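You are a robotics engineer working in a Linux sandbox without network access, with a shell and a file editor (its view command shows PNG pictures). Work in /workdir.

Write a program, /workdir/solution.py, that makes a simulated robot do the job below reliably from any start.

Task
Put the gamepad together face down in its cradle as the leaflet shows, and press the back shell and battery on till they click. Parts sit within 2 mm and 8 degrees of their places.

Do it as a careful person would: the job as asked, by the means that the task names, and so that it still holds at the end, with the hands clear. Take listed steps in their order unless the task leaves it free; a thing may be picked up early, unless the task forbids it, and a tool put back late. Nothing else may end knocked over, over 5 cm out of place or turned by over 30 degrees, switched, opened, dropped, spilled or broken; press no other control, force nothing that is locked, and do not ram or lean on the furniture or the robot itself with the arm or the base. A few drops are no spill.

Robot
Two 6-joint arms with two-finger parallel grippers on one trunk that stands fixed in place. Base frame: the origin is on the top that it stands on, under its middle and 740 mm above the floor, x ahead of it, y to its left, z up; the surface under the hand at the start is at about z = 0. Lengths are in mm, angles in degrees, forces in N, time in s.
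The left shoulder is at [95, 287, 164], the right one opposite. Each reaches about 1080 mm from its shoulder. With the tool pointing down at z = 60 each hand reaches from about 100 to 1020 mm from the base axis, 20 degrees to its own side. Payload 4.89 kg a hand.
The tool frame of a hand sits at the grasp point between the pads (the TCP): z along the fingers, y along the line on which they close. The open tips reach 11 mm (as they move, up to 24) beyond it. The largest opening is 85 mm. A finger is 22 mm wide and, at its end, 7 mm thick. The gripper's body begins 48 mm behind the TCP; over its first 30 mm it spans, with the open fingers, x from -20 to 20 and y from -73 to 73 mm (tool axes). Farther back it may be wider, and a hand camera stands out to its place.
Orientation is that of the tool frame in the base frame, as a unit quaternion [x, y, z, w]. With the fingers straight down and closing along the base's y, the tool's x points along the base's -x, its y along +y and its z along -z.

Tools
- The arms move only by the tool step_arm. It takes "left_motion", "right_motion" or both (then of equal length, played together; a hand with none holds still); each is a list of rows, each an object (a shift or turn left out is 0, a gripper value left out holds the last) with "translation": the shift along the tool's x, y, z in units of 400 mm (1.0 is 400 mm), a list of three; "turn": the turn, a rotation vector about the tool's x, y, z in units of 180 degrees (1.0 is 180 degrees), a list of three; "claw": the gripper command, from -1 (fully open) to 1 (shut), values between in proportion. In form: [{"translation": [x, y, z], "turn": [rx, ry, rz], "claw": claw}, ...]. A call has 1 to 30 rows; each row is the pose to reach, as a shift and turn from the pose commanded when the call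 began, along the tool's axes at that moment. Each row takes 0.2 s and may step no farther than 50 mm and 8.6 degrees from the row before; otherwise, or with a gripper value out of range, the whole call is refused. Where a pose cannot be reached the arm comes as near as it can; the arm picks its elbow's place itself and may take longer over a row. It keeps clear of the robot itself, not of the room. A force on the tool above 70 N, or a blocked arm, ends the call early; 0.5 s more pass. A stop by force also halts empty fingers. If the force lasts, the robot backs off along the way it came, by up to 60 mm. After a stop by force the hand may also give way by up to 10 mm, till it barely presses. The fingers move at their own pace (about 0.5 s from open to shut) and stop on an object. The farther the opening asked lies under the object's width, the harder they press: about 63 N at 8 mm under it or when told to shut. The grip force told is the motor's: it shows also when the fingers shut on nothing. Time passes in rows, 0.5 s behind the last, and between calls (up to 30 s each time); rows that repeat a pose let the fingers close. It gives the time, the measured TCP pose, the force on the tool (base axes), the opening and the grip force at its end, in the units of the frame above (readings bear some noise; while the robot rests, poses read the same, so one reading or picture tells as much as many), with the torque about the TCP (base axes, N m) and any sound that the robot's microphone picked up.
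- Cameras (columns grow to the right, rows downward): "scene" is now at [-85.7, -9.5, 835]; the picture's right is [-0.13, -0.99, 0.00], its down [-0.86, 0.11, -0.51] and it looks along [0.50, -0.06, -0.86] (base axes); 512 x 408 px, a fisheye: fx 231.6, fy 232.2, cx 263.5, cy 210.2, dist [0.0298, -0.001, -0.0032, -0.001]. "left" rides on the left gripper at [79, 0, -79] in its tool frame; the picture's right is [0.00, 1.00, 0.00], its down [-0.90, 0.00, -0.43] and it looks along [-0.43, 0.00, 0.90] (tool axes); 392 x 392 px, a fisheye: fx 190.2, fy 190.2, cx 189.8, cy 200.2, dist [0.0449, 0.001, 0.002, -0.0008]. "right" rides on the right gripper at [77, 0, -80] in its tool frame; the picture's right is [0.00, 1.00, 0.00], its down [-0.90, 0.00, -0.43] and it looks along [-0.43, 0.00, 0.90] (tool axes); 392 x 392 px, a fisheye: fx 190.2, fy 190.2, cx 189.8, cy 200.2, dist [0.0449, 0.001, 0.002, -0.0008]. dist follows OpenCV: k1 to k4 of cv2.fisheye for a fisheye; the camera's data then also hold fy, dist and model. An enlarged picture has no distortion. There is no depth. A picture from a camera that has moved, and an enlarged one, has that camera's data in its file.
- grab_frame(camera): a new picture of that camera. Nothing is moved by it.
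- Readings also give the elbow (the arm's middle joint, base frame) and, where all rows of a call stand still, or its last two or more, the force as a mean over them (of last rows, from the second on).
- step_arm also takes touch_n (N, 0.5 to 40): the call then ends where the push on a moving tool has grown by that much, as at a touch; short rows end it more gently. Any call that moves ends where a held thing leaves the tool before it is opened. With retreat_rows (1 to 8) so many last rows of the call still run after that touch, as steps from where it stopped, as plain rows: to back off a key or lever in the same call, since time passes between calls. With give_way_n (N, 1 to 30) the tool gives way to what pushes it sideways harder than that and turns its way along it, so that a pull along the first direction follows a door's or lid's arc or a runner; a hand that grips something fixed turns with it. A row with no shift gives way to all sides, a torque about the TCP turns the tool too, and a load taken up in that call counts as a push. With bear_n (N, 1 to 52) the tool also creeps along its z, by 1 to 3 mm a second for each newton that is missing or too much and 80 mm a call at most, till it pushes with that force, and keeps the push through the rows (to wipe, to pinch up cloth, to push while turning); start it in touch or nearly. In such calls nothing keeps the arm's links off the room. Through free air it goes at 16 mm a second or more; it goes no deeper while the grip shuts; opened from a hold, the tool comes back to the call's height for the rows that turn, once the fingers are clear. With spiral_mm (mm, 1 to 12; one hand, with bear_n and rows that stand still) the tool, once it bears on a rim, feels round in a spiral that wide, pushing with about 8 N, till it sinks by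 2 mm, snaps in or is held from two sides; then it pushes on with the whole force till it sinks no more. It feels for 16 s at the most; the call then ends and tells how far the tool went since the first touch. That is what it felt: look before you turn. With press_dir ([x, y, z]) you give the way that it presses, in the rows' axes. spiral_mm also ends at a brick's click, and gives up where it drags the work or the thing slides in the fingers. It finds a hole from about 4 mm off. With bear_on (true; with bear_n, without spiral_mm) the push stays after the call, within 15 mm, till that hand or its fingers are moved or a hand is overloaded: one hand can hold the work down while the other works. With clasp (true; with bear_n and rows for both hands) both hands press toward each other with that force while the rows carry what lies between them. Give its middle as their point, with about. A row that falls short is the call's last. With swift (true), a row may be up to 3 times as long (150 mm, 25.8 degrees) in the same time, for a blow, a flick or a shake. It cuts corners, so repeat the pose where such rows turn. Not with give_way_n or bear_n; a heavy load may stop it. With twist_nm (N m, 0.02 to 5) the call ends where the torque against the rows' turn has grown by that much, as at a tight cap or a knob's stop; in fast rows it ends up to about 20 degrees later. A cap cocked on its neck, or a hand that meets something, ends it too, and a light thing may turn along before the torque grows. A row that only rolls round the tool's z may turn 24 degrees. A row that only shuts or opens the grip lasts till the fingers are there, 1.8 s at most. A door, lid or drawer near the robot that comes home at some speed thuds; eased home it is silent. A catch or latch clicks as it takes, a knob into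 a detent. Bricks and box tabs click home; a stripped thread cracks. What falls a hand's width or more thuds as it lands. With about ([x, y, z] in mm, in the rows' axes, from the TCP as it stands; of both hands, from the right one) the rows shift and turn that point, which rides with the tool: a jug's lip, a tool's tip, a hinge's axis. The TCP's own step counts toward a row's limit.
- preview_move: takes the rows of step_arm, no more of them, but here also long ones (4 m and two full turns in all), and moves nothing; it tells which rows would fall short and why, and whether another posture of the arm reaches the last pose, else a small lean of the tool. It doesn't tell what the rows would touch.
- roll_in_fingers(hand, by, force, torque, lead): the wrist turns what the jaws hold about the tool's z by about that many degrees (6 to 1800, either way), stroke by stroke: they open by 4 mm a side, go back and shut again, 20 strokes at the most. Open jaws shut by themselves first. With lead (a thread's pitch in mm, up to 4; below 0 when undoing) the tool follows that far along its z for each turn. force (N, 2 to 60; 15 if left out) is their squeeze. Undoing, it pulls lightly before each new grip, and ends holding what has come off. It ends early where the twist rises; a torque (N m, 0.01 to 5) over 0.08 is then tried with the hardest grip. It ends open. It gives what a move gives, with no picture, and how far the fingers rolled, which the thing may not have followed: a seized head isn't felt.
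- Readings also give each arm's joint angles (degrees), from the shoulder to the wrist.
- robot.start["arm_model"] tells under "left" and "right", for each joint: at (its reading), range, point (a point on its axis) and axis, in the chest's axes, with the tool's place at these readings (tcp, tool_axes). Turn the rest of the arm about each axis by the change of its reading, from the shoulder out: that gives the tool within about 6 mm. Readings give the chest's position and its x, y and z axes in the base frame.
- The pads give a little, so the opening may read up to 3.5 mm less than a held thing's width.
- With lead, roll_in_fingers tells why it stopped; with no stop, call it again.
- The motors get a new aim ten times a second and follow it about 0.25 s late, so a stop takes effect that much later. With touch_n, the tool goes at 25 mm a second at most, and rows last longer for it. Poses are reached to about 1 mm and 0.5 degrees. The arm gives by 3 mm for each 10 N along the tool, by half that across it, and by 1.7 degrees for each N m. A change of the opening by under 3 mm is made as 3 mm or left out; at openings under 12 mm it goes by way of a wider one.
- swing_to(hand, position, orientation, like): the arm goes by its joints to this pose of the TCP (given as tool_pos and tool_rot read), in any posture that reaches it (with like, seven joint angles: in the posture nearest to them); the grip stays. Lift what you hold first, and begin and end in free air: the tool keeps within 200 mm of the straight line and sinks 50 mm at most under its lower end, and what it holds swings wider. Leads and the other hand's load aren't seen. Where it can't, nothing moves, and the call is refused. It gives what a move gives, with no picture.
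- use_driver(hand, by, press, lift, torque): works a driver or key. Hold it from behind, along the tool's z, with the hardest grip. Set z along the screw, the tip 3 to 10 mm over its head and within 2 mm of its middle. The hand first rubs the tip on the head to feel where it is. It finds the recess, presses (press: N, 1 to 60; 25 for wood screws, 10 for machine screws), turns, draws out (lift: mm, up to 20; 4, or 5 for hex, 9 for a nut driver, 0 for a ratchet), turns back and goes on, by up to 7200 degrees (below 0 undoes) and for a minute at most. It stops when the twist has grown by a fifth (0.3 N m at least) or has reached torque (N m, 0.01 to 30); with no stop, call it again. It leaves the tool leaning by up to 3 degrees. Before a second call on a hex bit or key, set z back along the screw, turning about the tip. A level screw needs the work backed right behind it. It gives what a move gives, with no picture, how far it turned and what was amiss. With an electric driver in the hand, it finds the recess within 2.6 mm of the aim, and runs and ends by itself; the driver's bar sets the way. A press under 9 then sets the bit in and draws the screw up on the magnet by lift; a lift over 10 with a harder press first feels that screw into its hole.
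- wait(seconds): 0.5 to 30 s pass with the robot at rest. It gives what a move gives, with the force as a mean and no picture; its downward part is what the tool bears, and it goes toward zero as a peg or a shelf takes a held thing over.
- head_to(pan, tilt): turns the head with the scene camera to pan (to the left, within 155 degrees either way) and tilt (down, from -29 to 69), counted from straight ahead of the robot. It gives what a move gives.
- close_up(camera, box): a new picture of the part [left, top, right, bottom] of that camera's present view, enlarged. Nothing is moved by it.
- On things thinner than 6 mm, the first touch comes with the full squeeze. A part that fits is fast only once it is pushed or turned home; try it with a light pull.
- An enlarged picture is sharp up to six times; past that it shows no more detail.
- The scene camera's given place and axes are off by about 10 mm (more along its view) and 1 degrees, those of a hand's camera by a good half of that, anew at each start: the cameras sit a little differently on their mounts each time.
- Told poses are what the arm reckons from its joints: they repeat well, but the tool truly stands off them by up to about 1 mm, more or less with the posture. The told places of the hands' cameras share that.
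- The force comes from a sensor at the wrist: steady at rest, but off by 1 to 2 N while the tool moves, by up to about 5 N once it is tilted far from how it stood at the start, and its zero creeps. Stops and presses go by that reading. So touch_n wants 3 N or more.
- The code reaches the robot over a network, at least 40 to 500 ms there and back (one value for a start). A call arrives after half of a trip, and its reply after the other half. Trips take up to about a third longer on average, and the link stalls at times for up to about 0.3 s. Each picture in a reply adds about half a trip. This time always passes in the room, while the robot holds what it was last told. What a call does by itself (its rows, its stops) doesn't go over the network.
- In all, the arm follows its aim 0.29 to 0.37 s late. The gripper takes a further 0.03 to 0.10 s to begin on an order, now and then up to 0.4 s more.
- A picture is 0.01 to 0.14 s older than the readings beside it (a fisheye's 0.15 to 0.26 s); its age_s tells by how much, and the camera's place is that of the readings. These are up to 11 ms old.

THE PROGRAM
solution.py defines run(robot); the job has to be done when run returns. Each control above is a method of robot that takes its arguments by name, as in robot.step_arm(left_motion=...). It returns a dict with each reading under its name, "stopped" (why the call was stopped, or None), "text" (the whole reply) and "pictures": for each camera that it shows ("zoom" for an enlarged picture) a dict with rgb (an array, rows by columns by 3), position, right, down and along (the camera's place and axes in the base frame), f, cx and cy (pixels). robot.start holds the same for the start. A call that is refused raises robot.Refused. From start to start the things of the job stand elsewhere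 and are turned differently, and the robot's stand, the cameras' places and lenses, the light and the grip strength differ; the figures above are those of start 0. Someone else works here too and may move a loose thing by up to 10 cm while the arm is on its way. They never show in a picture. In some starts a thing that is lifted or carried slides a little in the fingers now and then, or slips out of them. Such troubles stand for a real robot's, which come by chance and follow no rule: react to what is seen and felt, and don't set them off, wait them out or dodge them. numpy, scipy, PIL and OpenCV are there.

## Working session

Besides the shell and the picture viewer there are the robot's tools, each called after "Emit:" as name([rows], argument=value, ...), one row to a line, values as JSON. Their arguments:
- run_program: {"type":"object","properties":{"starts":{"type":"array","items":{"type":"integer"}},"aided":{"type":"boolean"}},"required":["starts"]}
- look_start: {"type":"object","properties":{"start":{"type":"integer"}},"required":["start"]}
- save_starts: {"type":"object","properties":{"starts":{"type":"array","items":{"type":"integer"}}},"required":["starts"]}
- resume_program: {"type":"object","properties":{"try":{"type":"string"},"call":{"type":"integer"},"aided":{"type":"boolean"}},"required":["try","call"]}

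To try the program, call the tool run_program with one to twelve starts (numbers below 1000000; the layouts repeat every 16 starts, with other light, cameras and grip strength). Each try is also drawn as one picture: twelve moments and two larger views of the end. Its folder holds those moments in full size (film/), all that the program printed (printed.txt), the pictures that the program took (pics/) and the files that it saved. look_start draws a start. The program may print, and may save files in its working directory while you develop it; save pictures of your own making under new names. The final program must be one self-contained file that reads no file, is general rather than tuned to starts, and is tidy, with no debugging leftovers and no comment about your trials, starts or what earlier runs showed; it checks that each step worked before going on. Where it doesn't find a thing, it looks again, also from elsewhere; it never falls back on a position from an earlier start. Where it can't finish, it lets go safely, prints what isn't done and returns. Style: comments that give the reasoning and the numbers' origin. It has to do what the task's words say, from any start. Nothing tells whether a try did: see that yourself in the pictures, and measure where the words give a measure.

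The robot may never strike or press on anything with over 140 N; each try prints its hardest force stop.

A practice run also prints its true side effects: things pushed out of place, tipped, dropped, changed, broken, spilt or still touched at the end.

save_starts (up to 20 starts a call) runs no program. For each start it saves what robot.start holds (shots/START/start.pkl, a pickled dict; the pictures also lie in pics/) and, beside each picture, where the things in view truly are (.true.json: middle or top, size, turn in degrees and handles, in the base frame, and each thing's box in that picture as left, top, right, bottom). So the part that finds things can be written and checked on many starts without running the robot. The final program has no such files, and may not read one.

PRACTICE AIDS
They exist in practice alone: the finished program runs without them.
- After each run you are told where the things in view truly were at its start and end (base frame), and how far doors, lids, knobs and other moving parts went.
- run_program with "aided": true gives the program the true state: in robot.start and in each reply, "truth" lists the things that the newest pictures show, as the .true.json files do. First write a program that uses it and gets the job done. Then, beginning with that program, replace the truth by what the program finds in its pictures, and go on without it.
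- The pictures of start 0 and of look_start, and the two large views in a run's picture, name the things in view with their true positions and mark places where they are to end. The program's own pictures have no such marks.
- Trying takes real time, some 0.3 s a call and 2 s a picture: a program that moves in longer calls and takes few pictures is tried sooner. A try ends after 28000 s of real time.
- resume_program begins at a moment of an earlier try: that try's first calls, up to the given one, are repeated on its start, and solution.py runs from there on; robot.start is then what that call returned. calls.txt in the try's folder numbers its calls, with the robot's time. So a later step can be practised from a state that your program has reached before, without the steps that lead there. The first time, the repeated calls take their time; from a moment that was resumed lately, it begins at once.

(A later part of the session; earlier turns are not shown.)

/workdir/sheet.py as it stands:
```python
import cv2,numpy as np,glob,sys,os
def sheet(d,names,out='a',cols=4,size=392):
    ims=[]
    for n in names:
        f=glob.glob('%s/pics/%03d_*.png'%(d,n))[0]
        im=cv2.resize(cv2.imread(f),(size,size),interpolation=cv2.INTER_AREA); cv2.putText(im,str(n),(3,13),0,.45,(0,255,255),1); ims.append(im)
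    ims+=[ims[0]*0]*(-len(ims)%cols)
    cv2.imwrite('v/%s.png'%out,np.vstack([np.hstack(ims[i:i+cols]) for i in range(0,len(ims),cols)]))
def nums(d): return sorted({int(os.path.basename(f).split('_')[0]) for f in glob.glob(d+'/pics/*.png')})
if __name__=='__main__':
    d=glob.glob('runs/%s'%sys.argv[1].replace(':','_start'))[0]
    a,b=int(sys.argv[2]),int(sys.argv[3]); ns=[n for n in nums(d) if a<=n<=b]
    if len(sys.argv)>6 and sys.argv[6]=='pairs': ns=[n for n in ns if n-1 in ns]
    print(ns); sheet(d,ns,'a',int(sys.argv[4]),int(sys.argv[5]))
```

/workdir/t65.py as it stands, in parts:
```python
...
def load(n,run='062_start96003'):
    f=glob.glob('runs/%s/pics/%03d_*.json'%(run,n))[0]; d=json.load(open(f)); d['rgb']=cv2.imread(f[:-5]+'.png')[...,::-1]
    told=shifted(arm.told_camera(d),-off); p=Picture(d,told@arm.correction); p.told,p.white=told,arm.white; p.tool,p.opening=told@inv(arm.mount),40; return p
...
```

View /workdir/v/a.png

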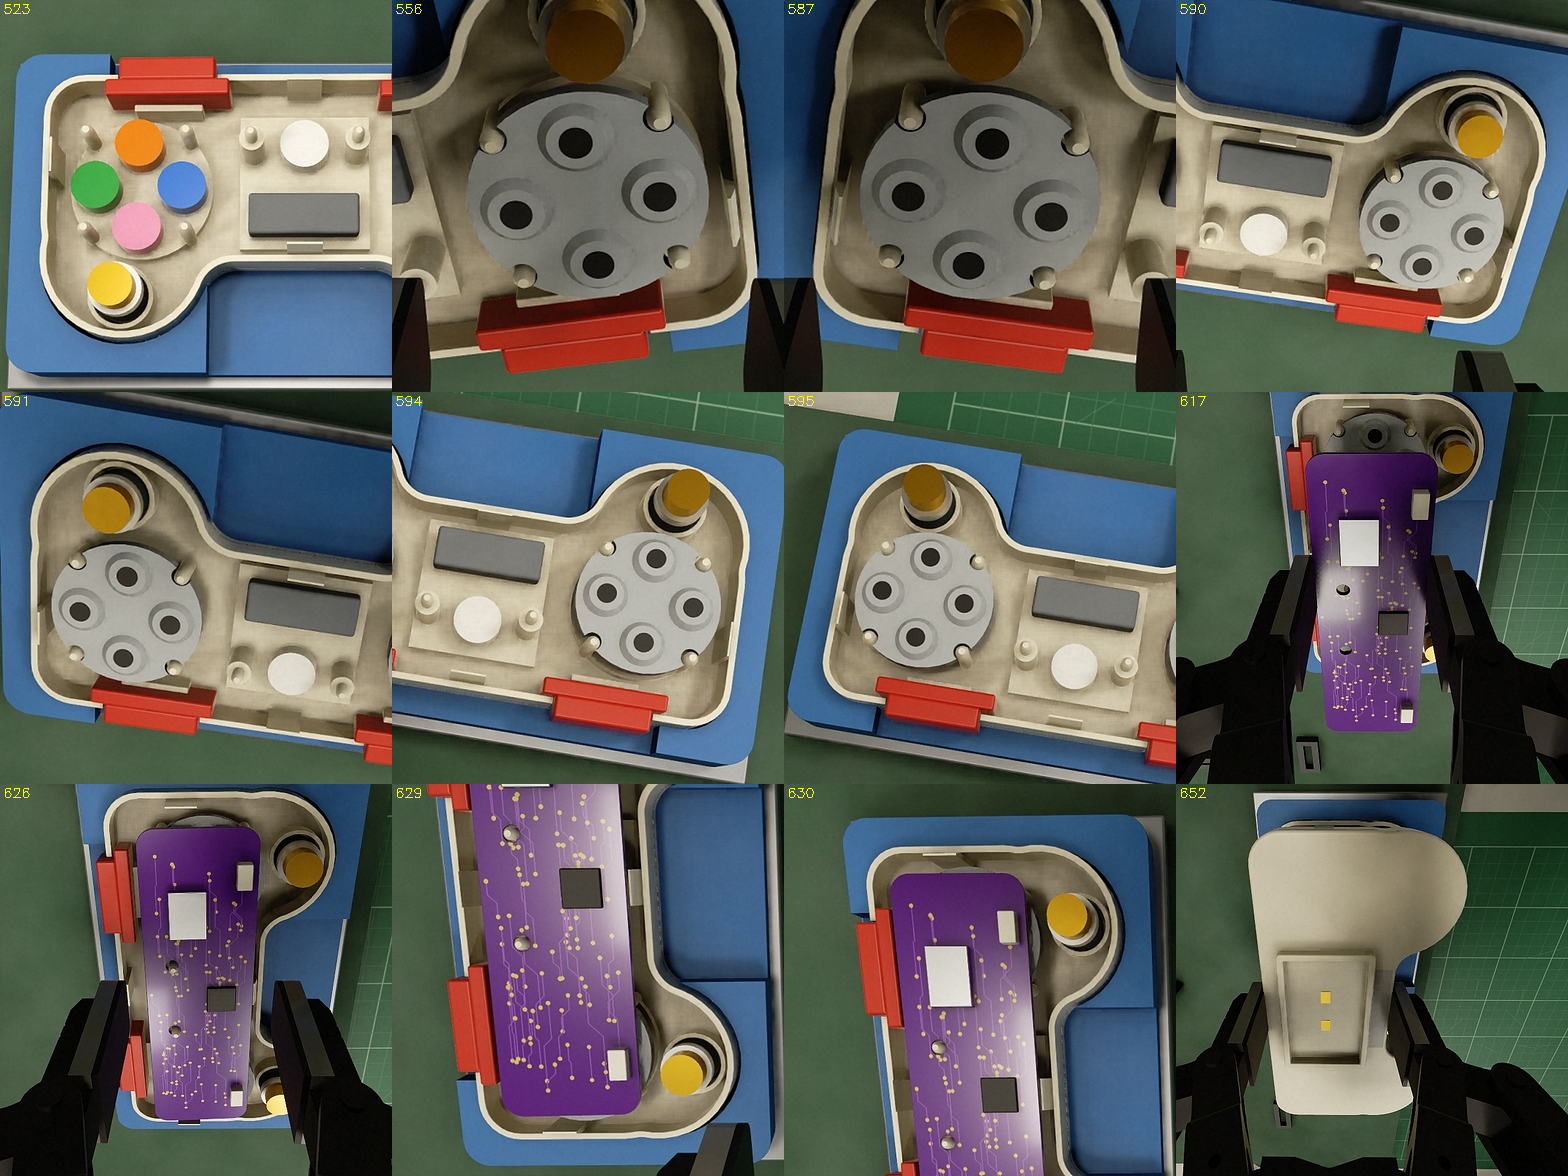

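View /workdir/v/b.png

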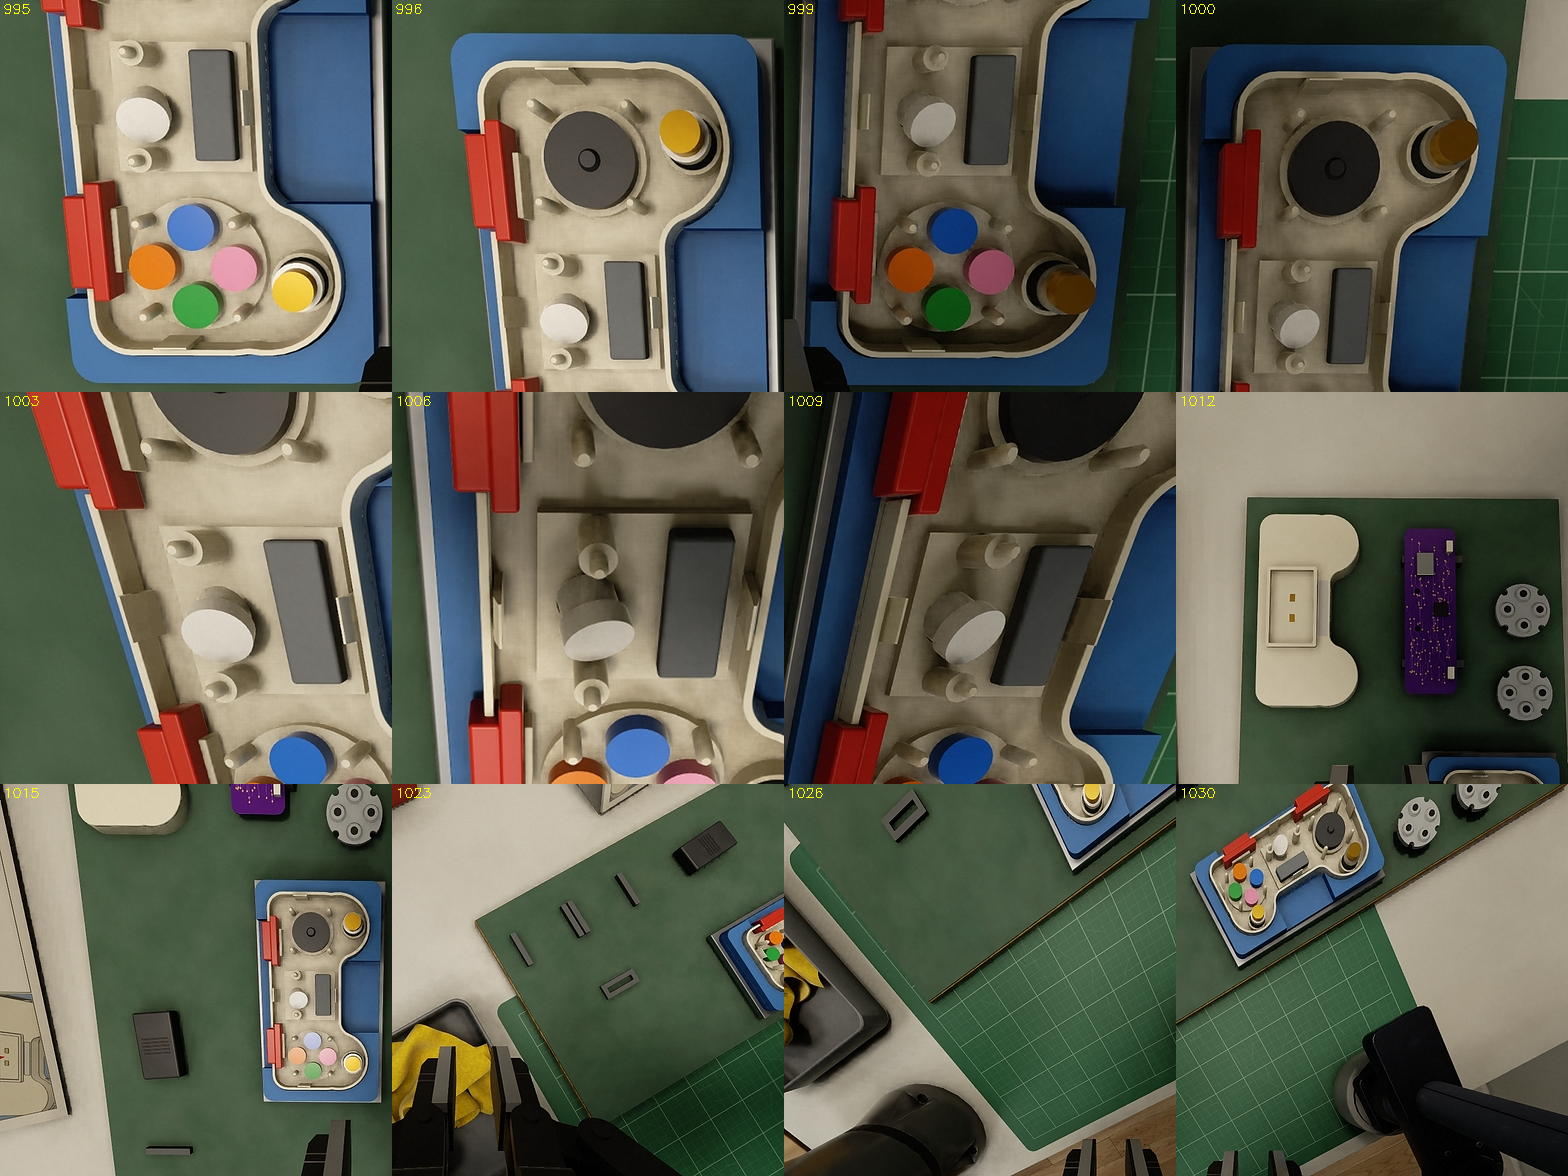

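```bash
cd /workdir && python3 - <<'E'
import sys,json,glob; sys.path.insert(0,'.')
import numpy as np
from sheet import sheet,nums
d='runs/099_start731018'
ns=[n for n in nums(d) if n>=693]; print(len(ns))
def aim(n,z=15):
    j=json.load(open(glob.glob('%s/pics/%03d_*.json'%(d,n))[0]))
    v=np.array(j['along'])+np.array(j['right'])*(196-j['cx'])/j['f']+np.array(j['down'])*(196-j['cy'])/j['f']
    p=np.array(j['position']); t=(z-p[2])/v[2]; return (p+t*v)[:2], t*np.linalg.norm(v)
last=None; sv=[]
for n in ns:
    q,r=aim(n)
    if r>280: sv.append(n)
    if last is None or np.linalg.norm(q-last)>25: print('%d:%s(%d,%d)'%(n,'S' if r>280 else '',*q),end=' ')
    last=q
first=[n for n in nums(d) if n<80 and 'zoom' in glob.glob('%s/pics/%03d_*.png'%(d,n))[0] and aim(n)[1]>300]
print(); print(first)
near=[n for n in first+sv if np.linalg.norm(aim(n)[0]-[260,-180])<190]
print(near); sheet(d,near[:12],'a',4,392)
E
grep -n "class Overhead" -A150 src/c_vision.py
```

```text
8
695:(-40,331) 775:(194,337) 843:(-54,-72) 
[8, 42, 46, 49, 58, 67, 76]
[8, 42, 67, 76]
291:class Overhead(Picture):
292-    """A picture redrawn as from straight above, a pixel to the millimetre on the kit board's level."""
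293-
294-    def __init__(self, picture, centre, half, board):
295-        self.source, self.low = picture, np.round(centre[:2]) - half
296-        image, self.shown = from_above(picture, self.low, self.low + 2 * half, BOARD_TOP, 1.0)
297-        eye = picture.eye
298-        data = {'rgb': image, 'f': eye[2] - BOARD_TOP, 'cx': eye[1] - self.low[1], 'cy': eye[0] - self.low[0]}
299-        super().__init__(data, pose(eye, np.stack([Y, X, -Z], 1)))
300-        self.white = picture.white
301-        # The ground is the green board, the green mat or the pale table.
302-        on_board = cv2.erode(self.silhouette(BOARD, board), np.ones((5, 5))) > 0
303-        self.foreign = self.solid_patches(~self.coloured([GREEN]) & (on_board | ~self.coloured([PALE])))
304-        # A part of the ground's own colour still stands out by its shading from the median over 45 mm,
305-        # which is more than a small part's length.
306-        ground = Picture({'rgb': cv2.medianBlur(image, 45), 'f': 1, 'cx': 0, 'cy': 0}, self.camera)
307-        self.odd = self.foreign | self.solid_patches(np.linalg.norm(self.smooth - ground.smooth, axis=2) > 28)
308-
309-    def cells(self, points):
310-        """The rows and columns at which these points show."""
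311-        cells = np.clip(self.project(points) + 0.5, 0, len(self.rgb) - 1).astype(int)
312-        return cells[:, 1], cells[:, 0]
313-
314-    def solid_patches(self, mask):
315-        """The mask without what is as thin as the mat's lines."""
316-        return cv2.morphologyEx((mask & self.shown).astype(np.uint8), cv2.MORPH_OPEN, np.ones((3, 3))) > 0
317-
318-    def without(self, mask, things):
319-        """The mask without these things and 2 mm round them."""
320-        for solid, T in things:
321-            mask = mask & (cv2.dilate(self.silhouette(solid, T), np.ones((5, 5))) == 0)
322-        return mask
323-
324-    def stands_alone(self, kind, T):
325-        """A merit for a part of this kind at T: it has bare ground round it, and a motor shows its brass weight."""
326-        away = cv2.distanceTransform(1 - self.silhouette(kind.solid, T), cv2.DIST_L2, 3)
327-        band = (away > 2) & (away < 6) & self.shown
328-        brass = (kind is MOTOR) * (self.coloured([BRASS]) & (away == 0)).sum() / max((away == 0).sum(), 1)
329-        return min(2 * brass, 0.25) - 0.5 * (self.foreign & band).sum() / max(band.sum(), 1)
330-
331-    def spots(self, kind, known):
332-        """The middles of patches that stand out and have this kind's colour, apart from the known things."""
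333-        mask = self.solid_patches(self.without(self.coloured(kind.colours) & self.odd, known))
334-        size = int(0.9 * np.sqrt(np.prod((kind.solid.high - kind.solid.low)[:2]))) | 1
335-        share = cv2.GaussianBlur(mask.astype(np.float32), (0, 0), size / 3.5)
336-        peaks = np.argwhere((share == cv2.dilate(share, np.ones((size, size)))) & (share > 0.2))
337-        return self.low + np.array(spread(peaks, size)).reshape(-1, 2)
338-
339-
340-def spread(items, apart, place=lambda item: item):
341-    """The items in their order, without those that lie near an earlier one."""
342-    kept = []
343-    for item in items:
344-        if all(np.linalg.norm(place(item) - place(other)) > apart for other in kept):
345-            kept.append(item)
346-    return kept
347-
348-
349-def fit_camera(pictures, solid, T, correction, reaches=(2.0, 1.5, 1.0, 0.6, 0.4, 0.3)):
350-    """Finds how a hand camera truly sits on its mount, and with it the pose of a solid that lies at a known height."""
351-    def changed(step):
352-        mount = correction @ pose(step[:3], rot(step[3:6]))
353-        for picture in pictures:
354-            picture.camera = picture.told @ mount
355-        return mount, nudged(T, T[:3, 3], LYING @ step[6:])
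356-
357-    def misses(step):
358-        place = changed(step)[1]
359-        return np.concatenate([view.misses(place) for view in views])
360-
361-    for reach in reaches:
362-        changed(np.zeros(9))
363-        views = [Edges(picture, solid, T) for picture in pictures]
364-        for view in views:
365-            view.match(T, reach)
366-        here = misses(np.zeros(9))
367-        jacobian = np.array([misses(0.01 * way) - here for way in np.eye(9)]).T / 0.01
368-        correction, T = changed(robust_step(here, jacobian, np.concatenate([v.weights for v in views]), reach))
369-    return correction, T
370-
371-
372-def colour_match(pictures, kind, T):
373-    """How much of the part's silhouette has its colour, and how much of a band round it."""
374-    shares = []
375-    for picture in pictures:
376-        silhouette, coloured = picture.silhouette(kind.solid, T), picture.coloured(kind.colours)
377-        mm = picture.px_per_mm(apply(T, kind.solid.middle))
378-        away = cv2.distanceTransform(1 - silhouette, cv2.DIST_L2, 3)
379-        band = (away > 0.5 * mm + 1) & (away < 3 * mm + 1)
380-        if silhouette.any() and band.any():
381-            shares.append([coloured[silhouette > 0].mean(), coloured[band].mean()])
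382-    return np.mean(shares, 0) if shares else np.zeros(2)
383-
384-
385-def shows_pills(pictures, T):
386-    """Whether a contact pad lies right way up: its outline is the same either way, but its black pills are on top."""
387-    spots = apply(T, np.c_[np.vstack([ROUND_OF_FOUR, 0.3 * ROUND_OF_FOUR]), np.repeat([4.5, PAD_THICKNESS], 4)])
388-    shades = np.array([sample(picture.rgb, picture.project(spots)[None]).mean(2)[0] for picture in pictures])
389-    return np.median(shades[:, :4] / (shades[:, 4:] + 1)) < 0.75
390-
391-
392-def brass_on_top(pictures, T):
393-    """How much more brass shows at a motor's top, where its weight is, than at its foot."""
394-    ends = apply(T, [np.c_[circle(0, 0, 3)[::6], np.full(6, z)] for z in (16, 2)])
395-    brass = [sample(picture.coloured([BRASS]).astype(np.float32), picture.project(ends)) for picture in pictures]
396-    return np.mean(brass, (0, 2)) @ [1, -1]
397-
398-
399-def judged(pictures, kind, fit):
400-    """The fit with its score, for which the part's colour has to fill its silhouette and end there."""
401-    fit.inside, around = colour_match(pictures, kind, fit.T)
402-    brass = brass_on_top(pictures, fit.T) if kind is MOTOR else 0.0
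403-    fit.score = fit.support + COLOUR_WEIGHT * (fit.inside - around + brass)
404-    return fit
405-
406-
407-def lying_at(solid, R, spot, level):
408-    """The pose with that rotation whose middle is over the spot and whose lowest corner is on that level."""
409-    middle = R @ solid.middle
410-    return pose((spot[0] - middle[0], spot[1] - middle[1], level - (solid.corners @ R[2]).min()), R)
411-
412-
413-def recognise(pictures, kind, spot, reach, levels, others=(), leaning=False):
414-    """The best pose for a part of this kind that lies near the spot on one of these levels."""
415-    solid, blur = kind.solid, 1.7 if kind.small else 3.0
416-    reaches = (2.0, 1.4, 1.0, 0.6, 0.4) if kind.small else (4.0, 3.0, 2.0, 1.4, 1.0, 0.6, 0.4)
417-
418-    def fitted(T, ways=FREE):
419-        return judged(pictures, kind, fit_pose(pictures, solid, T, ways, reaches, others))
420-
421-    def best_three(guesses, shifts):
422-        found = search_pose(pictures, solid, guesses, shifts, blur, colours=kind.colours)
423-        return [fitted(rough.T) for rough in found[:3]]
424-
425-    fits = []
426-    for roll in kind.rolls:
427-        # What shows of the part is worked out on the highest level, where the ground hides nothing.
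428-        guesses = [lying_at(solid, R, spot, max(levels)) for R in kind.attitudes(roll, leaning)]
429-        fits += best_three(guesses, grid_of(reach, blur, np.array(levels) - max(levels)))
430-    best = max(fits, key=lambda fit: fit.score)
431-    # A part that has fallen onto others may lean farther than any of the guesses.
432-    for _ in range(3 * (leaning and best.share < GOOD_SHARE)):
433-        guesses = [turned(best.T, apply(best.T, solid.middle), lean * bearing(azimuth, 90))
434-                   for lean in (7, 15) for azimuth in range(0, 360, 45)]
435-        fits = best_three(guesses, grid_of(2 * blur, blur, blur * np.arange(-2, 4)))
436-        before, best = best, max([best] + fits, key=lambda fit: fit.score)
437-        if best.score < before.score + 0.02:
438-            break
439-    best = max(best, fitted(slid(pictures, solid, best.T)), key=lambda fit: fit.score)
440-    if kind.spins == ROUND or kind is CIRCUIT:
441-        # These have much the same outline end for end.
```

View /workdir/v/a.png

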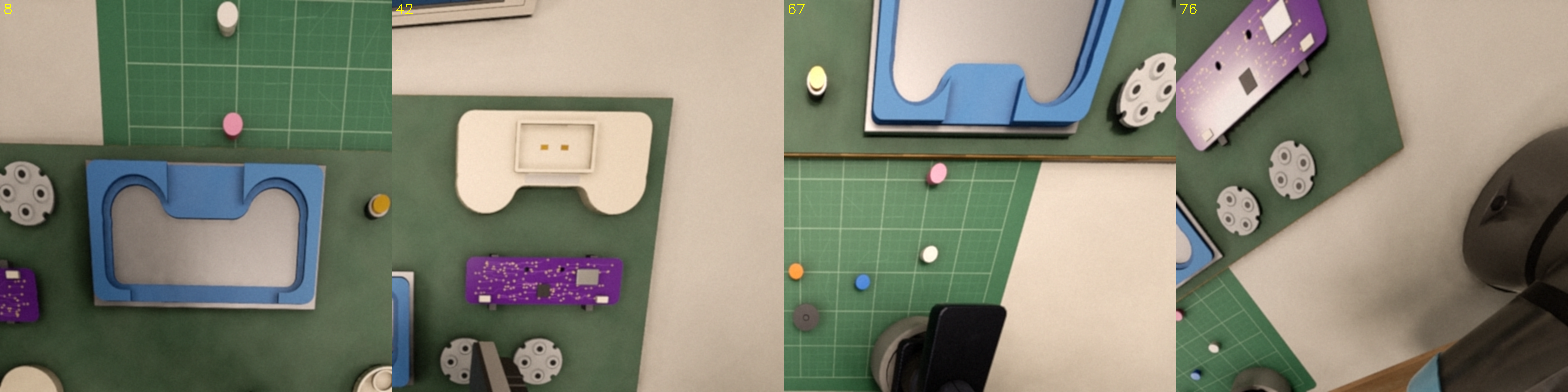

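```bash
cd /workdir && python3 - <<'E'
import itertools
for s,a in ((731018,640),(731020,1250),(310035,1100)):
    import glob
    L=[l.split() for l in open(glob.glob('runs/09[89]_start%d/calls.txt'%s)[0])][a:]
    out=[]
    for k,g in itertools.groupby(L,key=lambda l:l[3]):
        g=list(g); 
        if k!='preview_move' or len(g)>3: out.append('%s%s'%({'preview_move':'P','step_arm':'s','swing_to':'W','close_up':'c','grab_frame':'g','wait':'w'}[k], 'x%d@%s'%(len(g),g[0][0]) if len(g)>3 else ''))
    print(s,' '.join(out))
E
cat src/d_arm.py
```

```text
731018 s c s c Px40@647 s c Px33@689 s c s c Px61@727 s c Px21@791 s c s c Px1166@817 s s
731020 Px9@1251 s c s c s c s c s c s c s c s c s c s c s c s c s c s c s c s c s c s c s c Px100@1318 s c Px20@1421 s c Px6@1443 s c Px13@1451 s c s c s c s c s
310035 Px46@1101 s c s c s c s c s c s c s c s c s c s c s c s c s W c s s W c s W sx4@1198 c s c s c s c s c Px5@1218 s c s W c s s W c s W sx4@1240 c s c s c s c s c s W c s s W c s W sx4@1275 c sx5@1282 W s s c s c s c s W c s s W c s W sx4@1314 c sx5@1321 W s s


# ---------------------------------------------------------------------------
# The arms
# ---------------------------------------------------------------------------

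DOWN = np.diag([-1.0, 1.0, -1.0])    # fingers down, closing along y, camera on the robot's side
ROW_MM, ROW_DEG = 40.0, 7.5          # under step_arm's limits of 50 mm and 8.6 degrees a row
CREEP_MM = 0.8                       # a row that feels its way: the arm stops 0.35 s late, and so adds only 5 N
HOVER_Z = 85.0                       # TCP height that keeps the finger tips over all that lies on the table
TRAVEL_Z = 110.0                     # TCP height that clears everything on the table but the leaflet
OVER_ALL_Z = 350.0                   # and one that clears the leaflet too, beside which the hand may start
POLE_ROOM = 230.0                    # from this x on, the hand can turn without meeting the robot's pole
FOOT_ROOM = 250.0                    # nearer to the arm's foot, the raised hand gets caught beside its shoulder
OPEN_PLACE = np.array([340.0, 0.0, 250.0])    # ahead of the pole and clear of both arms' feet
TOUCH_N = 3.0                        # the least touch that the wrist's sensor tells from its own wander
AIMED_POINT = 11 * Z                 # the arm is steered by the open finger tips: turning about them is exact
CAMERA_AT = np.array([77.0, 0.0, -80.0])     # a hand camera's nominal place in tool axes,
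CAMERA_LEAN = 25.5                           # and its lean toward the fingers


class Failed(Exception):
    """A step that could not be done."""


class Lost(Failed):
    """A part that no search has found, so that trying again is of no use."""


# A picture or a pose that fits nothing may also leave a computation without an answer.
MISHAPS = (Failed, ArithmeticError, LookupError, TypeError, ValueError, cv2.error)


def tool_rotation(yaw, pitch=0.0):
    """Fingers down, turned by yaw; with pitch > 0 the camera's side is raised."""
    return rot(Z, yaw) @ rot(Y, pitch) @ DOWN


def yaw_of(T):
    """The tool's turn about the vertical, once its lean is taken out."""
    return heading((turn_onto(T[:3, 2], -Z) @ T[:3, :3] @ DOWN)[:, 0])


def lean_of(T):
    """The rotation vector that remains of the tool's rotation beside its yaw."""
    return rotvec(rot(Z, -yaw_of(T)) @ T[:3, :3] @ DOWN)


def lifted(T, height):
    """The pose at that height, unless it is higher."""
    return shifted(T, Z * max(0, height - T[2, 3]))


def straight(start, end, step=ROW_MM):
    """Poses on the straight way to end, at most one row apart."""
    turn = rotvec(end[:3, :3] @ start[:3, :3].T)
    shift = end[:3, 3] - start[:3, 3]
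    count = int(np.ceil(max(np.linalg.norm(shift) / step, np.linalg.norm(turn) / ROW_DEG, 1)))
    return [pose(start[:3, 3] + shift * k / count, rot(turn * k / count) @ start[:3, :3])
            for k in range(1, count + 1)]


def through(*poses):
    """The rows from the first pose through the others."""
    return [T for a, b in zip(poses, poses[1:]) if not np.allclose(a, b, atol=1e-3) for T in straight(a, b)]


def clear_of_pole(T):
    """Whether the hand's corners keep 15 mm off the robot's pole, which is 30 mm in radius over its foot."""
    corners = apply(T, [[0, 0, 0], [0, 60, -60], [0, -60, -60], [100, 0, -95], [-60, 0, -100], [0, 0, -160]])
    return np.linalg.norm(corners[:, :2], axis=1).min() > 45


class Chain:
    """An arm's kinematics, from the joint axes that the robot tells."""

    def __init__(self, model, chest):
        turning = [k for k, axis in enumerate(model['axis']) if np.any(axis)]
        self.turning = turning
        self.zero = np.array(model['at'], float)[turning]
        self.limits = np.array(model['range'], float)[turning]
        self.points = apply(chest, model['point'])[turning]
        self.axes = unit(np.array(model['axis'])[turning] @ chest[:3, :3].T)
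        axes = Rotation.from_matrix(np.array(model['tool_axes']).T).as_matrix()
        self.tool = chest @ pose(model['tcp'], axes)
        self.base = self.points[0] * [1, 1, 0]

    def forward(self, joints):
        """The tool's pose, and each joint's point and axis."""
        T, points, axes = np.eye(4), np.empty((6, 3)), np.empty((6, 3))
        for k in range(6):
            points[k], axes[k] = apply(T, self.points[k]), T[:3, :3] @ self.axes[k]
            R = cv2.Rodrigues(self.axes[k] * np.radians(joints[k] - self.zero[k]))[0]
            T = T @ pose(self.points[k] - R @ self.points[k], R)
        return T @ self.tool, points, axes

    def solve(self, target, joints):
        """The joints, near the given ones, that reach the target, with their points; else None.

        Turns are weighed as the shift that they give 200 mm away, which is the hand's length.
        """
        for _ in range(12):
            T, points, axes = self.forward(joints)
            turn = cv2.Rodrigues(target[:3, :3] @ T[:3, :3].T)[0].ravel()
            error = np.r_[target[:3, 3] - T[:3, 3], 200 * turn]
            if np.abs(error).max() < 1.0:
                inside = (joints > self.limits[:, 0] + 2) & (joints < self.limits[:, 1] - 2)
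                return (joints, points) if inside.all() else None
            jacobian = np.vstack([np.cross(axes, T[:3, 3] - points).T, 200 * axes.T])
            step = np.degrees(np.linalg.solve(jacobian.T @ jacobian + np.eye(6), jacobian.T @ error))
            joints = joints + step * min(1.0, 25 / np.abs(step).max())
        return None


class Rig:
    """The robot with its latest readings, and what is known of the room."""

    def __init__(self, robot):
        self.robot = robot
        self.reading = robot.start
        self.snaps = 0            # how often a catch has been heard to take
        # Till the cradle tells where the bench is, the side wall and the leaflet are taken to stand this near.
        self.wall_y, self.leaflet_x = -540.0, 500.0
        self.left, self.right = Arm(self, 'left'), Arm(self, 'right')

    def call(self, tool, **arguments):
        """Calls one of the robot's tools, keeps its readings and listens for catches."""
        try:
            reply = getattr(self.robot, tool)(**arguments)
        except self.robot.Refused as refusal:
            raise Failed('%s was refused: %s' % (tool, refusal)) from refusal
        if 'left_tool_pos' in reply:
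            self.reading = reply
        heard = reply['text'].partition('heard:')[2]
        if heard: note('HEARD', heard)  #D
        self.snaps += 'snap' in heard or 'click' in heard
        return reply


class Arm:
    """An arm with its hand and camera: plans and plays moves, and takes pictures."""

    def __init__(self, rig, side):
        self.rig, self.side = rig, side
        start = rig.robot.start
        chest = pose(start['chest position'], np.array(start['chest axes'], float).T)
        self.chain = Chain(start['arm_model'][side], chest)
        self.lens = start['pictures'][side]
        self.mount = pose(CAMERA_AT, rot(Y, -CAMERA_LEAN) @ rot(Z, 90))
        self.told_offsets = []
        self.correction = np.eye(4)       # from the camera's told pose to its true one
        self.white = np.full(3, 200.0)    # the table's colour in this camera, once it has been seen
        self.aim = self.pose              # the commanded pose, from which a call's rows are counted
        self.came_by = []

    @property  #D
    def force(self): return np.array(self.read('force'), float)  #D
    def read(self, name):
        return self.rig.reading[self.side + '_' + name]

    @property
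    def pose(self):
        return pose(self.read('tool_pos'), Rotation.from_quat(self.read('tool_rot')).as_matrix())

    @property
    def joints(self):
        return np.array(self.read('joint angles'), float)[self.chain.turning]

    @property
    def opening(self):
        return float(self.read('grip_width'))

    # Planning

    def trace(self, poses, joints=None):
        """The joints at the end of these poses; None if one is out of reach or too near the room."""
        least = 0.0
        if joints is None:
            # An arm that already stands nearer than it should may move, as long as it comes no nearer.
            joints = self.joints
            least = np.minimum(self.margins(self.pose, self.chain.forward(joints)[1]) - 5, 0)
        for T in poses:
            solved = self.chain.solve(T, joints)
            if solved is None:
                return None
            joints, margins = solved[0], self.margins(T, solved[1])
            if (margins < least).any():
                return None
            least = np.clip(margins - 5, least, 0)
        return joints

    def can_stand(self, T):
        """Whether some posture like the present one reaches T, clear of the room."""
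        here = self.pose
        swing = wrap(heading(T[:3, 3] - self.chain.base) - heading(here[:3, 3] - self.chain.base))
        guess = self.joints + np.r_[swing, 0, 0, 0, 0, swing - yaw_of(T) + yaw_of(here)]
        guess[5] = wrap(guess[5])
        return self.trace([T], guess) is not None

    def margins(self, T, points):
        """The room that the hand at T and the joints at these points have to spare from table, wall and leaflet."""
        # The joints' housings are 60 mm in radius; 25 mm more are kept free.
        links = np.vstack([points[2:], points[2] + points[1] - points[0]])
        hand = apply(T, [[0, 0, 0], [0, 60, -60], [0, -60, -60], CAMERA_AT, [0, 0, -160]])
        wall = self.rig.wall_y
        margins = [points[2:, 2].min() - 100, links[:, 1].min() - wall - 85, hand[:, 1].min() - wall - 50]
        # The leaflet is 265 mm high and leans back by 145 mm. At its top a light knock
        # would topple it, so there 45 mm more are kept free.
        for spots, radius in ((hand, np.array([15, 12, 12, 30, 50])), (points[3:], 70)):
            before = self.rig.leaflet_x + (145 - 45) / 265 * spots[:, 2] - spots[:, 0]
            margins.append((np.maximum(spots[:, 2] - 290, before) - radius).min())
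        return np.array(margins)

    def sweep(self, start, end, whole_turns):
        """Poses on an arc round the arm's foot, so that the hand never cuts close to it."""
        a, b = start[:3, 3] - self.chain.base, end[:3, 3] - self.chain.base
        first = np.r_[np.hypot(*a[:2]), heading(a), a[2], yaw_of(start), lean_of(start)]
        change = np.r_[np.hypot(*b[:2]), heading(b), b[2], yaw_of(end), lean_of(end)] - first
        change[3] = wrap(change[3]) + 360 * whole_turns
        way = np.linalg.norm([change[0], np.radians(change[1]) * (first[0] + max(change[0], 0)), change[2]])
        count = int(np.ceil(max(way / ROW_MM, np.linalg.norm(change[3:]) / ROW_DEG, 1)))
        steps = first + np.arange(1, count + 1)[:, None] / count * change
        return [pose(self.chain.base + rot(Z, s[1]) @ [s[0], 0, s[2]], rot(Z, s[3]) @ rot(s[4:]) @ DOWN)
                for s in steps]

    def routes(self, start, end, height):
        """Ways from start to end: up, over and down, with the hand turning either way round.

        Beside the robot's pole the hand has no room to turn, so there it may first go straight out ahead.
        """
        detours = (False, True) if min(start[0, 3], end[0, 3]) < POLE_ROOM else (False,)
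        for lift in (0, 70, 160):
            over_start, over_end = (lifted(T, height + lift) for T in (start, end))
            for detour in detours:
                out, back = (shifted(T, X * detour * max(0, POLE_ROOM - T[0, 3])) for T in (over_start, over_end))
                for whole_turns in (0, 1, -1):
                    yield (through(start, over_start, out) + self.sweep(out, back, whole_turns)
                           + through(back, over_end, end))

    def plan(self, end, then=(), opening=None, height=TRAVEL_Z):
        """A way to end that the arm can go, and from which it can go on through the poses of then."""
        here, onward = self.pose, through(end, *then)
        # Where the arm would meet the robot's body, it may first step toward the open, or go back the way it came.
        aside = shifted(here, 80 * unit((OPEN_PLACE - here[:3, 3]) * [1, 1, 0]) + 15 * Z)
        back = [lifted(T, min(height, here[2, 3] + 10 * k)) for k, T in enumerate(self.came_by[::-1])]
        for lead in ([here], [here, aside], [here] + back):
            routes = (through(*lead) + route for route in self.routes(lead[-1], end, height))
            routes = (route for route in routes
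                      if all(map(clear_of_pole, route)) and self.trace(route + onward) is not None)
            for route in itertools.islice(routes, 3 if len(lead) == 1 else 1):
                # A preview takes 30 rows, but long ones.
                rows = route[::-int(np.ceil(len(route) / (30 - len(then))))][::-1] + list(then)
                blocked = self.first_blocked(rows, opening)
                if blocked is None:
                    return route
                if blocked >= len(rows) - len(then):
                    return None
        return None

    def first_blocked(self, poses, opening=None):
        """Asks the robot for the index of the first pose at which it would meet itself or its stand; else None."""
        reply = self.rig.call('preview_move', **{self.side + '_motion': self.rows(poses, opening)})
        found = re.search(r'fall short\D*(\d+)', reply['text'])
        return found and int(found.group(1)) - 1

    # Moving

    def rows(self, poses, opening=None):
        """The poses as step_arm's rows, in its units of 400 mm, 180 degrees and half the 85 mm opening."""
        back, turn, rows = inv(self.aim), np.zeros(3), []
        for T in poses:
            # Past half a turn, the rotation vector has to go on growing rather than flip.
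            short = rotvec((back @ T)[:3, :3])
            turn = min(short, short - 360 * unit(short), key=lambda v: np.linalg.norm(v - turn))
            rows.append({'translation': ((back @ T)[:3, 3] / 400).tolist(), 'turn': (turn / 180).tolist()})
        if opening is not None:
            for row in rows:
                row['claw'] = float(np.clip(1 - opening / 42.5, -1, 1))
        return rows

    def play(self, poses, opening=None, **options):
        """Goes through the poses; gives the reason if the robot stopped early."""
        while poses:
            # A call holds 30 rows, and a row's turn is counted from the call's start.
            count = 20 if len(poses) > 24 else len(poses)
            motion = {self.side + '_motion': self.rows(poses[:count], opening)}
            stopped = self.rig.call('step_arm', **motion, **options)['stopped']
            reached, aim = self.pose, poses[count - 1]
            if stopped and 'as was asked' not in stopped: note('STOP', stopped[:150], shown(reached))  #D
            if stopped and "row's line" in stopped:
                aim = min(np.linspace(self.aim, aim, 200), key=lambda T: distance(T, reached))
            # After a press, a stop by force or a row that fell short, the command is where the tool stands.
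            # Otherwise the tool is within 1 mm and 0.5 degrees of it, and a light touch may double that.
            kept = 'bear_n' not in options and distance(aim, reached) < 2.5 and turn_between(aim, reached) < 1.5
            self.aim = aim if kept else reached
            if stopped:
                return stopped
            poses = poses[count:]
        return None

    def anchor(self):
        """Makes the commanded pose the measured one, so that the next short moves end as near their aims as can be."""
        self.aim = self.pose
        self.rig.call('swing_to', hand=self.side, position=self.read('tool_pos'), orientation=self.read('tool_rot'),
                      like=self.read('joint angles'))

    def poise(self, T, point, lean):
        """Goes to T, and makes it exact for this point (in tool axes).

        Poses are reached to half a millimetre each way; a lean of up to so many degrees makes that up.
        """
        self.move(T, step=8)
        self.anchor()
        pivot = apply(self.aim, AIMED_POINT)
        lever, miss = apply(self.aim, point) - pivot, apply(T, point) - apply(self.aim, point)
        turn = np.degrees(np.cross(lever, miss - Z * (miss @ lever) / lever[2]) / (lever @ lever))
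        self.move(turned(self.aim, pivot, unit(turn) * min(np.linalg.norm(turn), lean)))

    def follow(self, poses, opening=None):
        """Goes through the poses in free air, and comes to rest so that a picture is of that place."""
        stopped = self.play(poses + poses[-1:] * 2, opening)
        if stopped:
            raise Failed(stopped)
        if np.linalg.norm(self.pose[:3, 3] - poses[-1][:3, 3]) > 8:
            raise Failed('the %s arm fell short of its aim' % self.side)

    def go(self, route, opening=None):
        self.came_by = route[-25:]
        self.follow(route, opening)

    def move(self, end, opening=None, step=ROW_MM):
        self.follow(straight(self.aim, end, step), opening)

    def travel(self, end, opening=None, height=TRAVEL_Z):
        route = self.plan(end, opening=opening, height=height)
        if route is None:
            raise Failed('no way for the %s arm' % self.side)
        self.go(route, opening)

    def touch_down(self, point, yaws, leeway):
        """Sets the shut finger tips on a top that is within leeway of the point, in the first yaw that serves."""
        for yaw in yaws:
            on = pose(point + Z * tip_depth(0), tool_rotation(yaw))
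            over, under = shifted(on, Z * (leeway + 2)), shifted(on, -Z * leeway)
            route = self.can_stand(over) and self.plan(over, [under, shifted(over, 45 * Z)], 0, HOVER_Z)
            if route:
                self.go(route, 0)
                if not self.play(straight(over, under, CREEP_MM) + [under], touch_n=TOUCH_N):
                    raise Failed('the fingers found nothing to touch')
                return
        raise Failed('no way for the %s arm' % self.side)

    def lift_off(self):
        """Rises after a press, which leaves the commanded pose as deep as the arm gave (up to 16 mm)."""
        self.play(straight(self.aim, shifted(self.aim, 45 * Z), 10) + [shifted(self.aim, 45 * Z)] * 2)
        self.anchor()
        self.move(self.aim, 45)

    def feel_height(self, point, yaws, leeway):
        self.touch_down(point, yaws, leeway)
        height = self.pose[2, 3] - tip_depth(0)
        self.move(shifted(self.aim, 40 * Z), 40)
        return height

    # The hand's camera

    def told_camera(self, data):
        axes = Rotation.from_matrix(np.stack([data['right'], data['down'], data['along']], 1)).as_matrix()
        return pose(data['position'], axes)

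    def picture(self, data):
        """The picture with its camera's true pose.

        The told camera pose is finer than the told tool pose, but stands off it by a fixed shift.
        """
        told = self.told_camera(data)
        self.told_offsets.append(told[:3, 3] - apply(self.pose, CAMERA_AT))
        told = shifted(told, -np.mean(self.told_offsets, 0))
        picture = Picture(data, told @ self.correction)
        picture.told, picture.white = told, self.white
        picture.tool, picture.opening = told @ inv(self.mount), self.opening
        return picture

    def grab(self):
        return self.picture(self.rig.call('grab_frame', camera=self.side)['pictures'][self.side])

    def zoom(self, points, margin=5.0):
        """An enlarged picture that holds these points, with a margin (mm) round them."""
        wide = Picture(self.lens, self.pose @ self.mount @ self.correction)
        points = np.atleast_2d(points)
        pixels = wide.project(points)
        size = np.array(wide.rgb.shape[1::-1])
        # Past six times an enlarged picture shows no more detail.
        half = np.ptp(pixels, axis=0).max() / 2 + margin * wide.f[0] / np.linalg.norm(points.mean(0) - wide.eye)
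        half = np.clip(half, size.min() / 12, size.min() / 2 - 1)
        centre = np.clip((pixels.min(0) + pixels.max(0)) / 2, half, size - half)
        box = [int(round(v)) for v in (*(centre - half), *(centre + half))]
        return self.picture(self.rig.call('close_up', camera=self.side, box=box)['pictures']['zoom'])

    def viewpoints(self, target, eye, yaws=None):
        """Tool poses with the camera at eye and the target well in view, those with the least turning first."""
        present = yaw_of(self.pose)
        found = []
        for yaw in (present + np.arange(-150, 181, 30) if yaws is None else yaws):
            for pitch in (0, 15, -15, 30, 45):
                R = tool_rotation(yaw, pitch)
                view = Picture(self.lens, pose(eye - R @ CAMERA_AT, R) @ self.mount)
                view.tool, view.opening = view.camera @ inv(self.mount), self.opening
                off_axis = angle_between(target - eye, view.camera[:3, 2])
                ring = target + np.c_[circle(0, 0, 22)[::4], np.zeros(9)]
                roomy = view.tool[2, 3] > HOVER_Z and level_distance(view.tool[:3, 3], self.chain.base) > FOOT_ROOM
                # The lens sees 55 degrees to each side, and an enlarged picture needs room round its middle.
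                if off_axis < 38 and roomy and not view.behind_hand(ring).any():
                    found.append((abs(wrap(yaw - present)) + abs(pitch) + off_axis ** 2 / 30, view.tool))
        return [T for _, T in sorted(found, key=lambda pair: pair[0])]

    def look_from(self, target, eye, yaws=None):
        """Takes the camera to eye, facing the target. Tells whether the arm could get there."""
        tried = 0
        for T in self.viewpoints(target, eye, yaws):
            if self.can_stand(T):
                route = self.plan(T, height=HOVER_Z)
                if route:
                    self.go(route)
                    return True
                tried += 1
                if tried == 4:
                    break
        return False

    def withdraw(self):
        """Takes the hand well clear of the work."""
        here = self.pose
        for end in (pose(OPEN_PLACE, tool_rotation(0)), pose(OPEN_PLACE, here[:3, :3]), shifted(here, 80 * Z)):
            route = self.plan(end)
            if route:
                return self.go(route)
        raise Failed('no way for the %s arm' % self.side)

    def park(self):
        """Swings the arm round its foot to behind the robot, where its elbow and shoulder are out of the way."""
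        outward = 1 if self.side == 'left' else -1
        for azimuth, height in itertools.product((140 * outward, 120 * outward, 95 * outward), (400, OVER_ALL_Z)):
            end = pose(self.chain.base + rot(Z, azimuth) @ [400, 0, height], tool_rotation(azimuth))
            route = self.plan(end, height=height)
            if route:
                return self.go(route)
        raise Failed('no way for the %s arm' % self.side)
```

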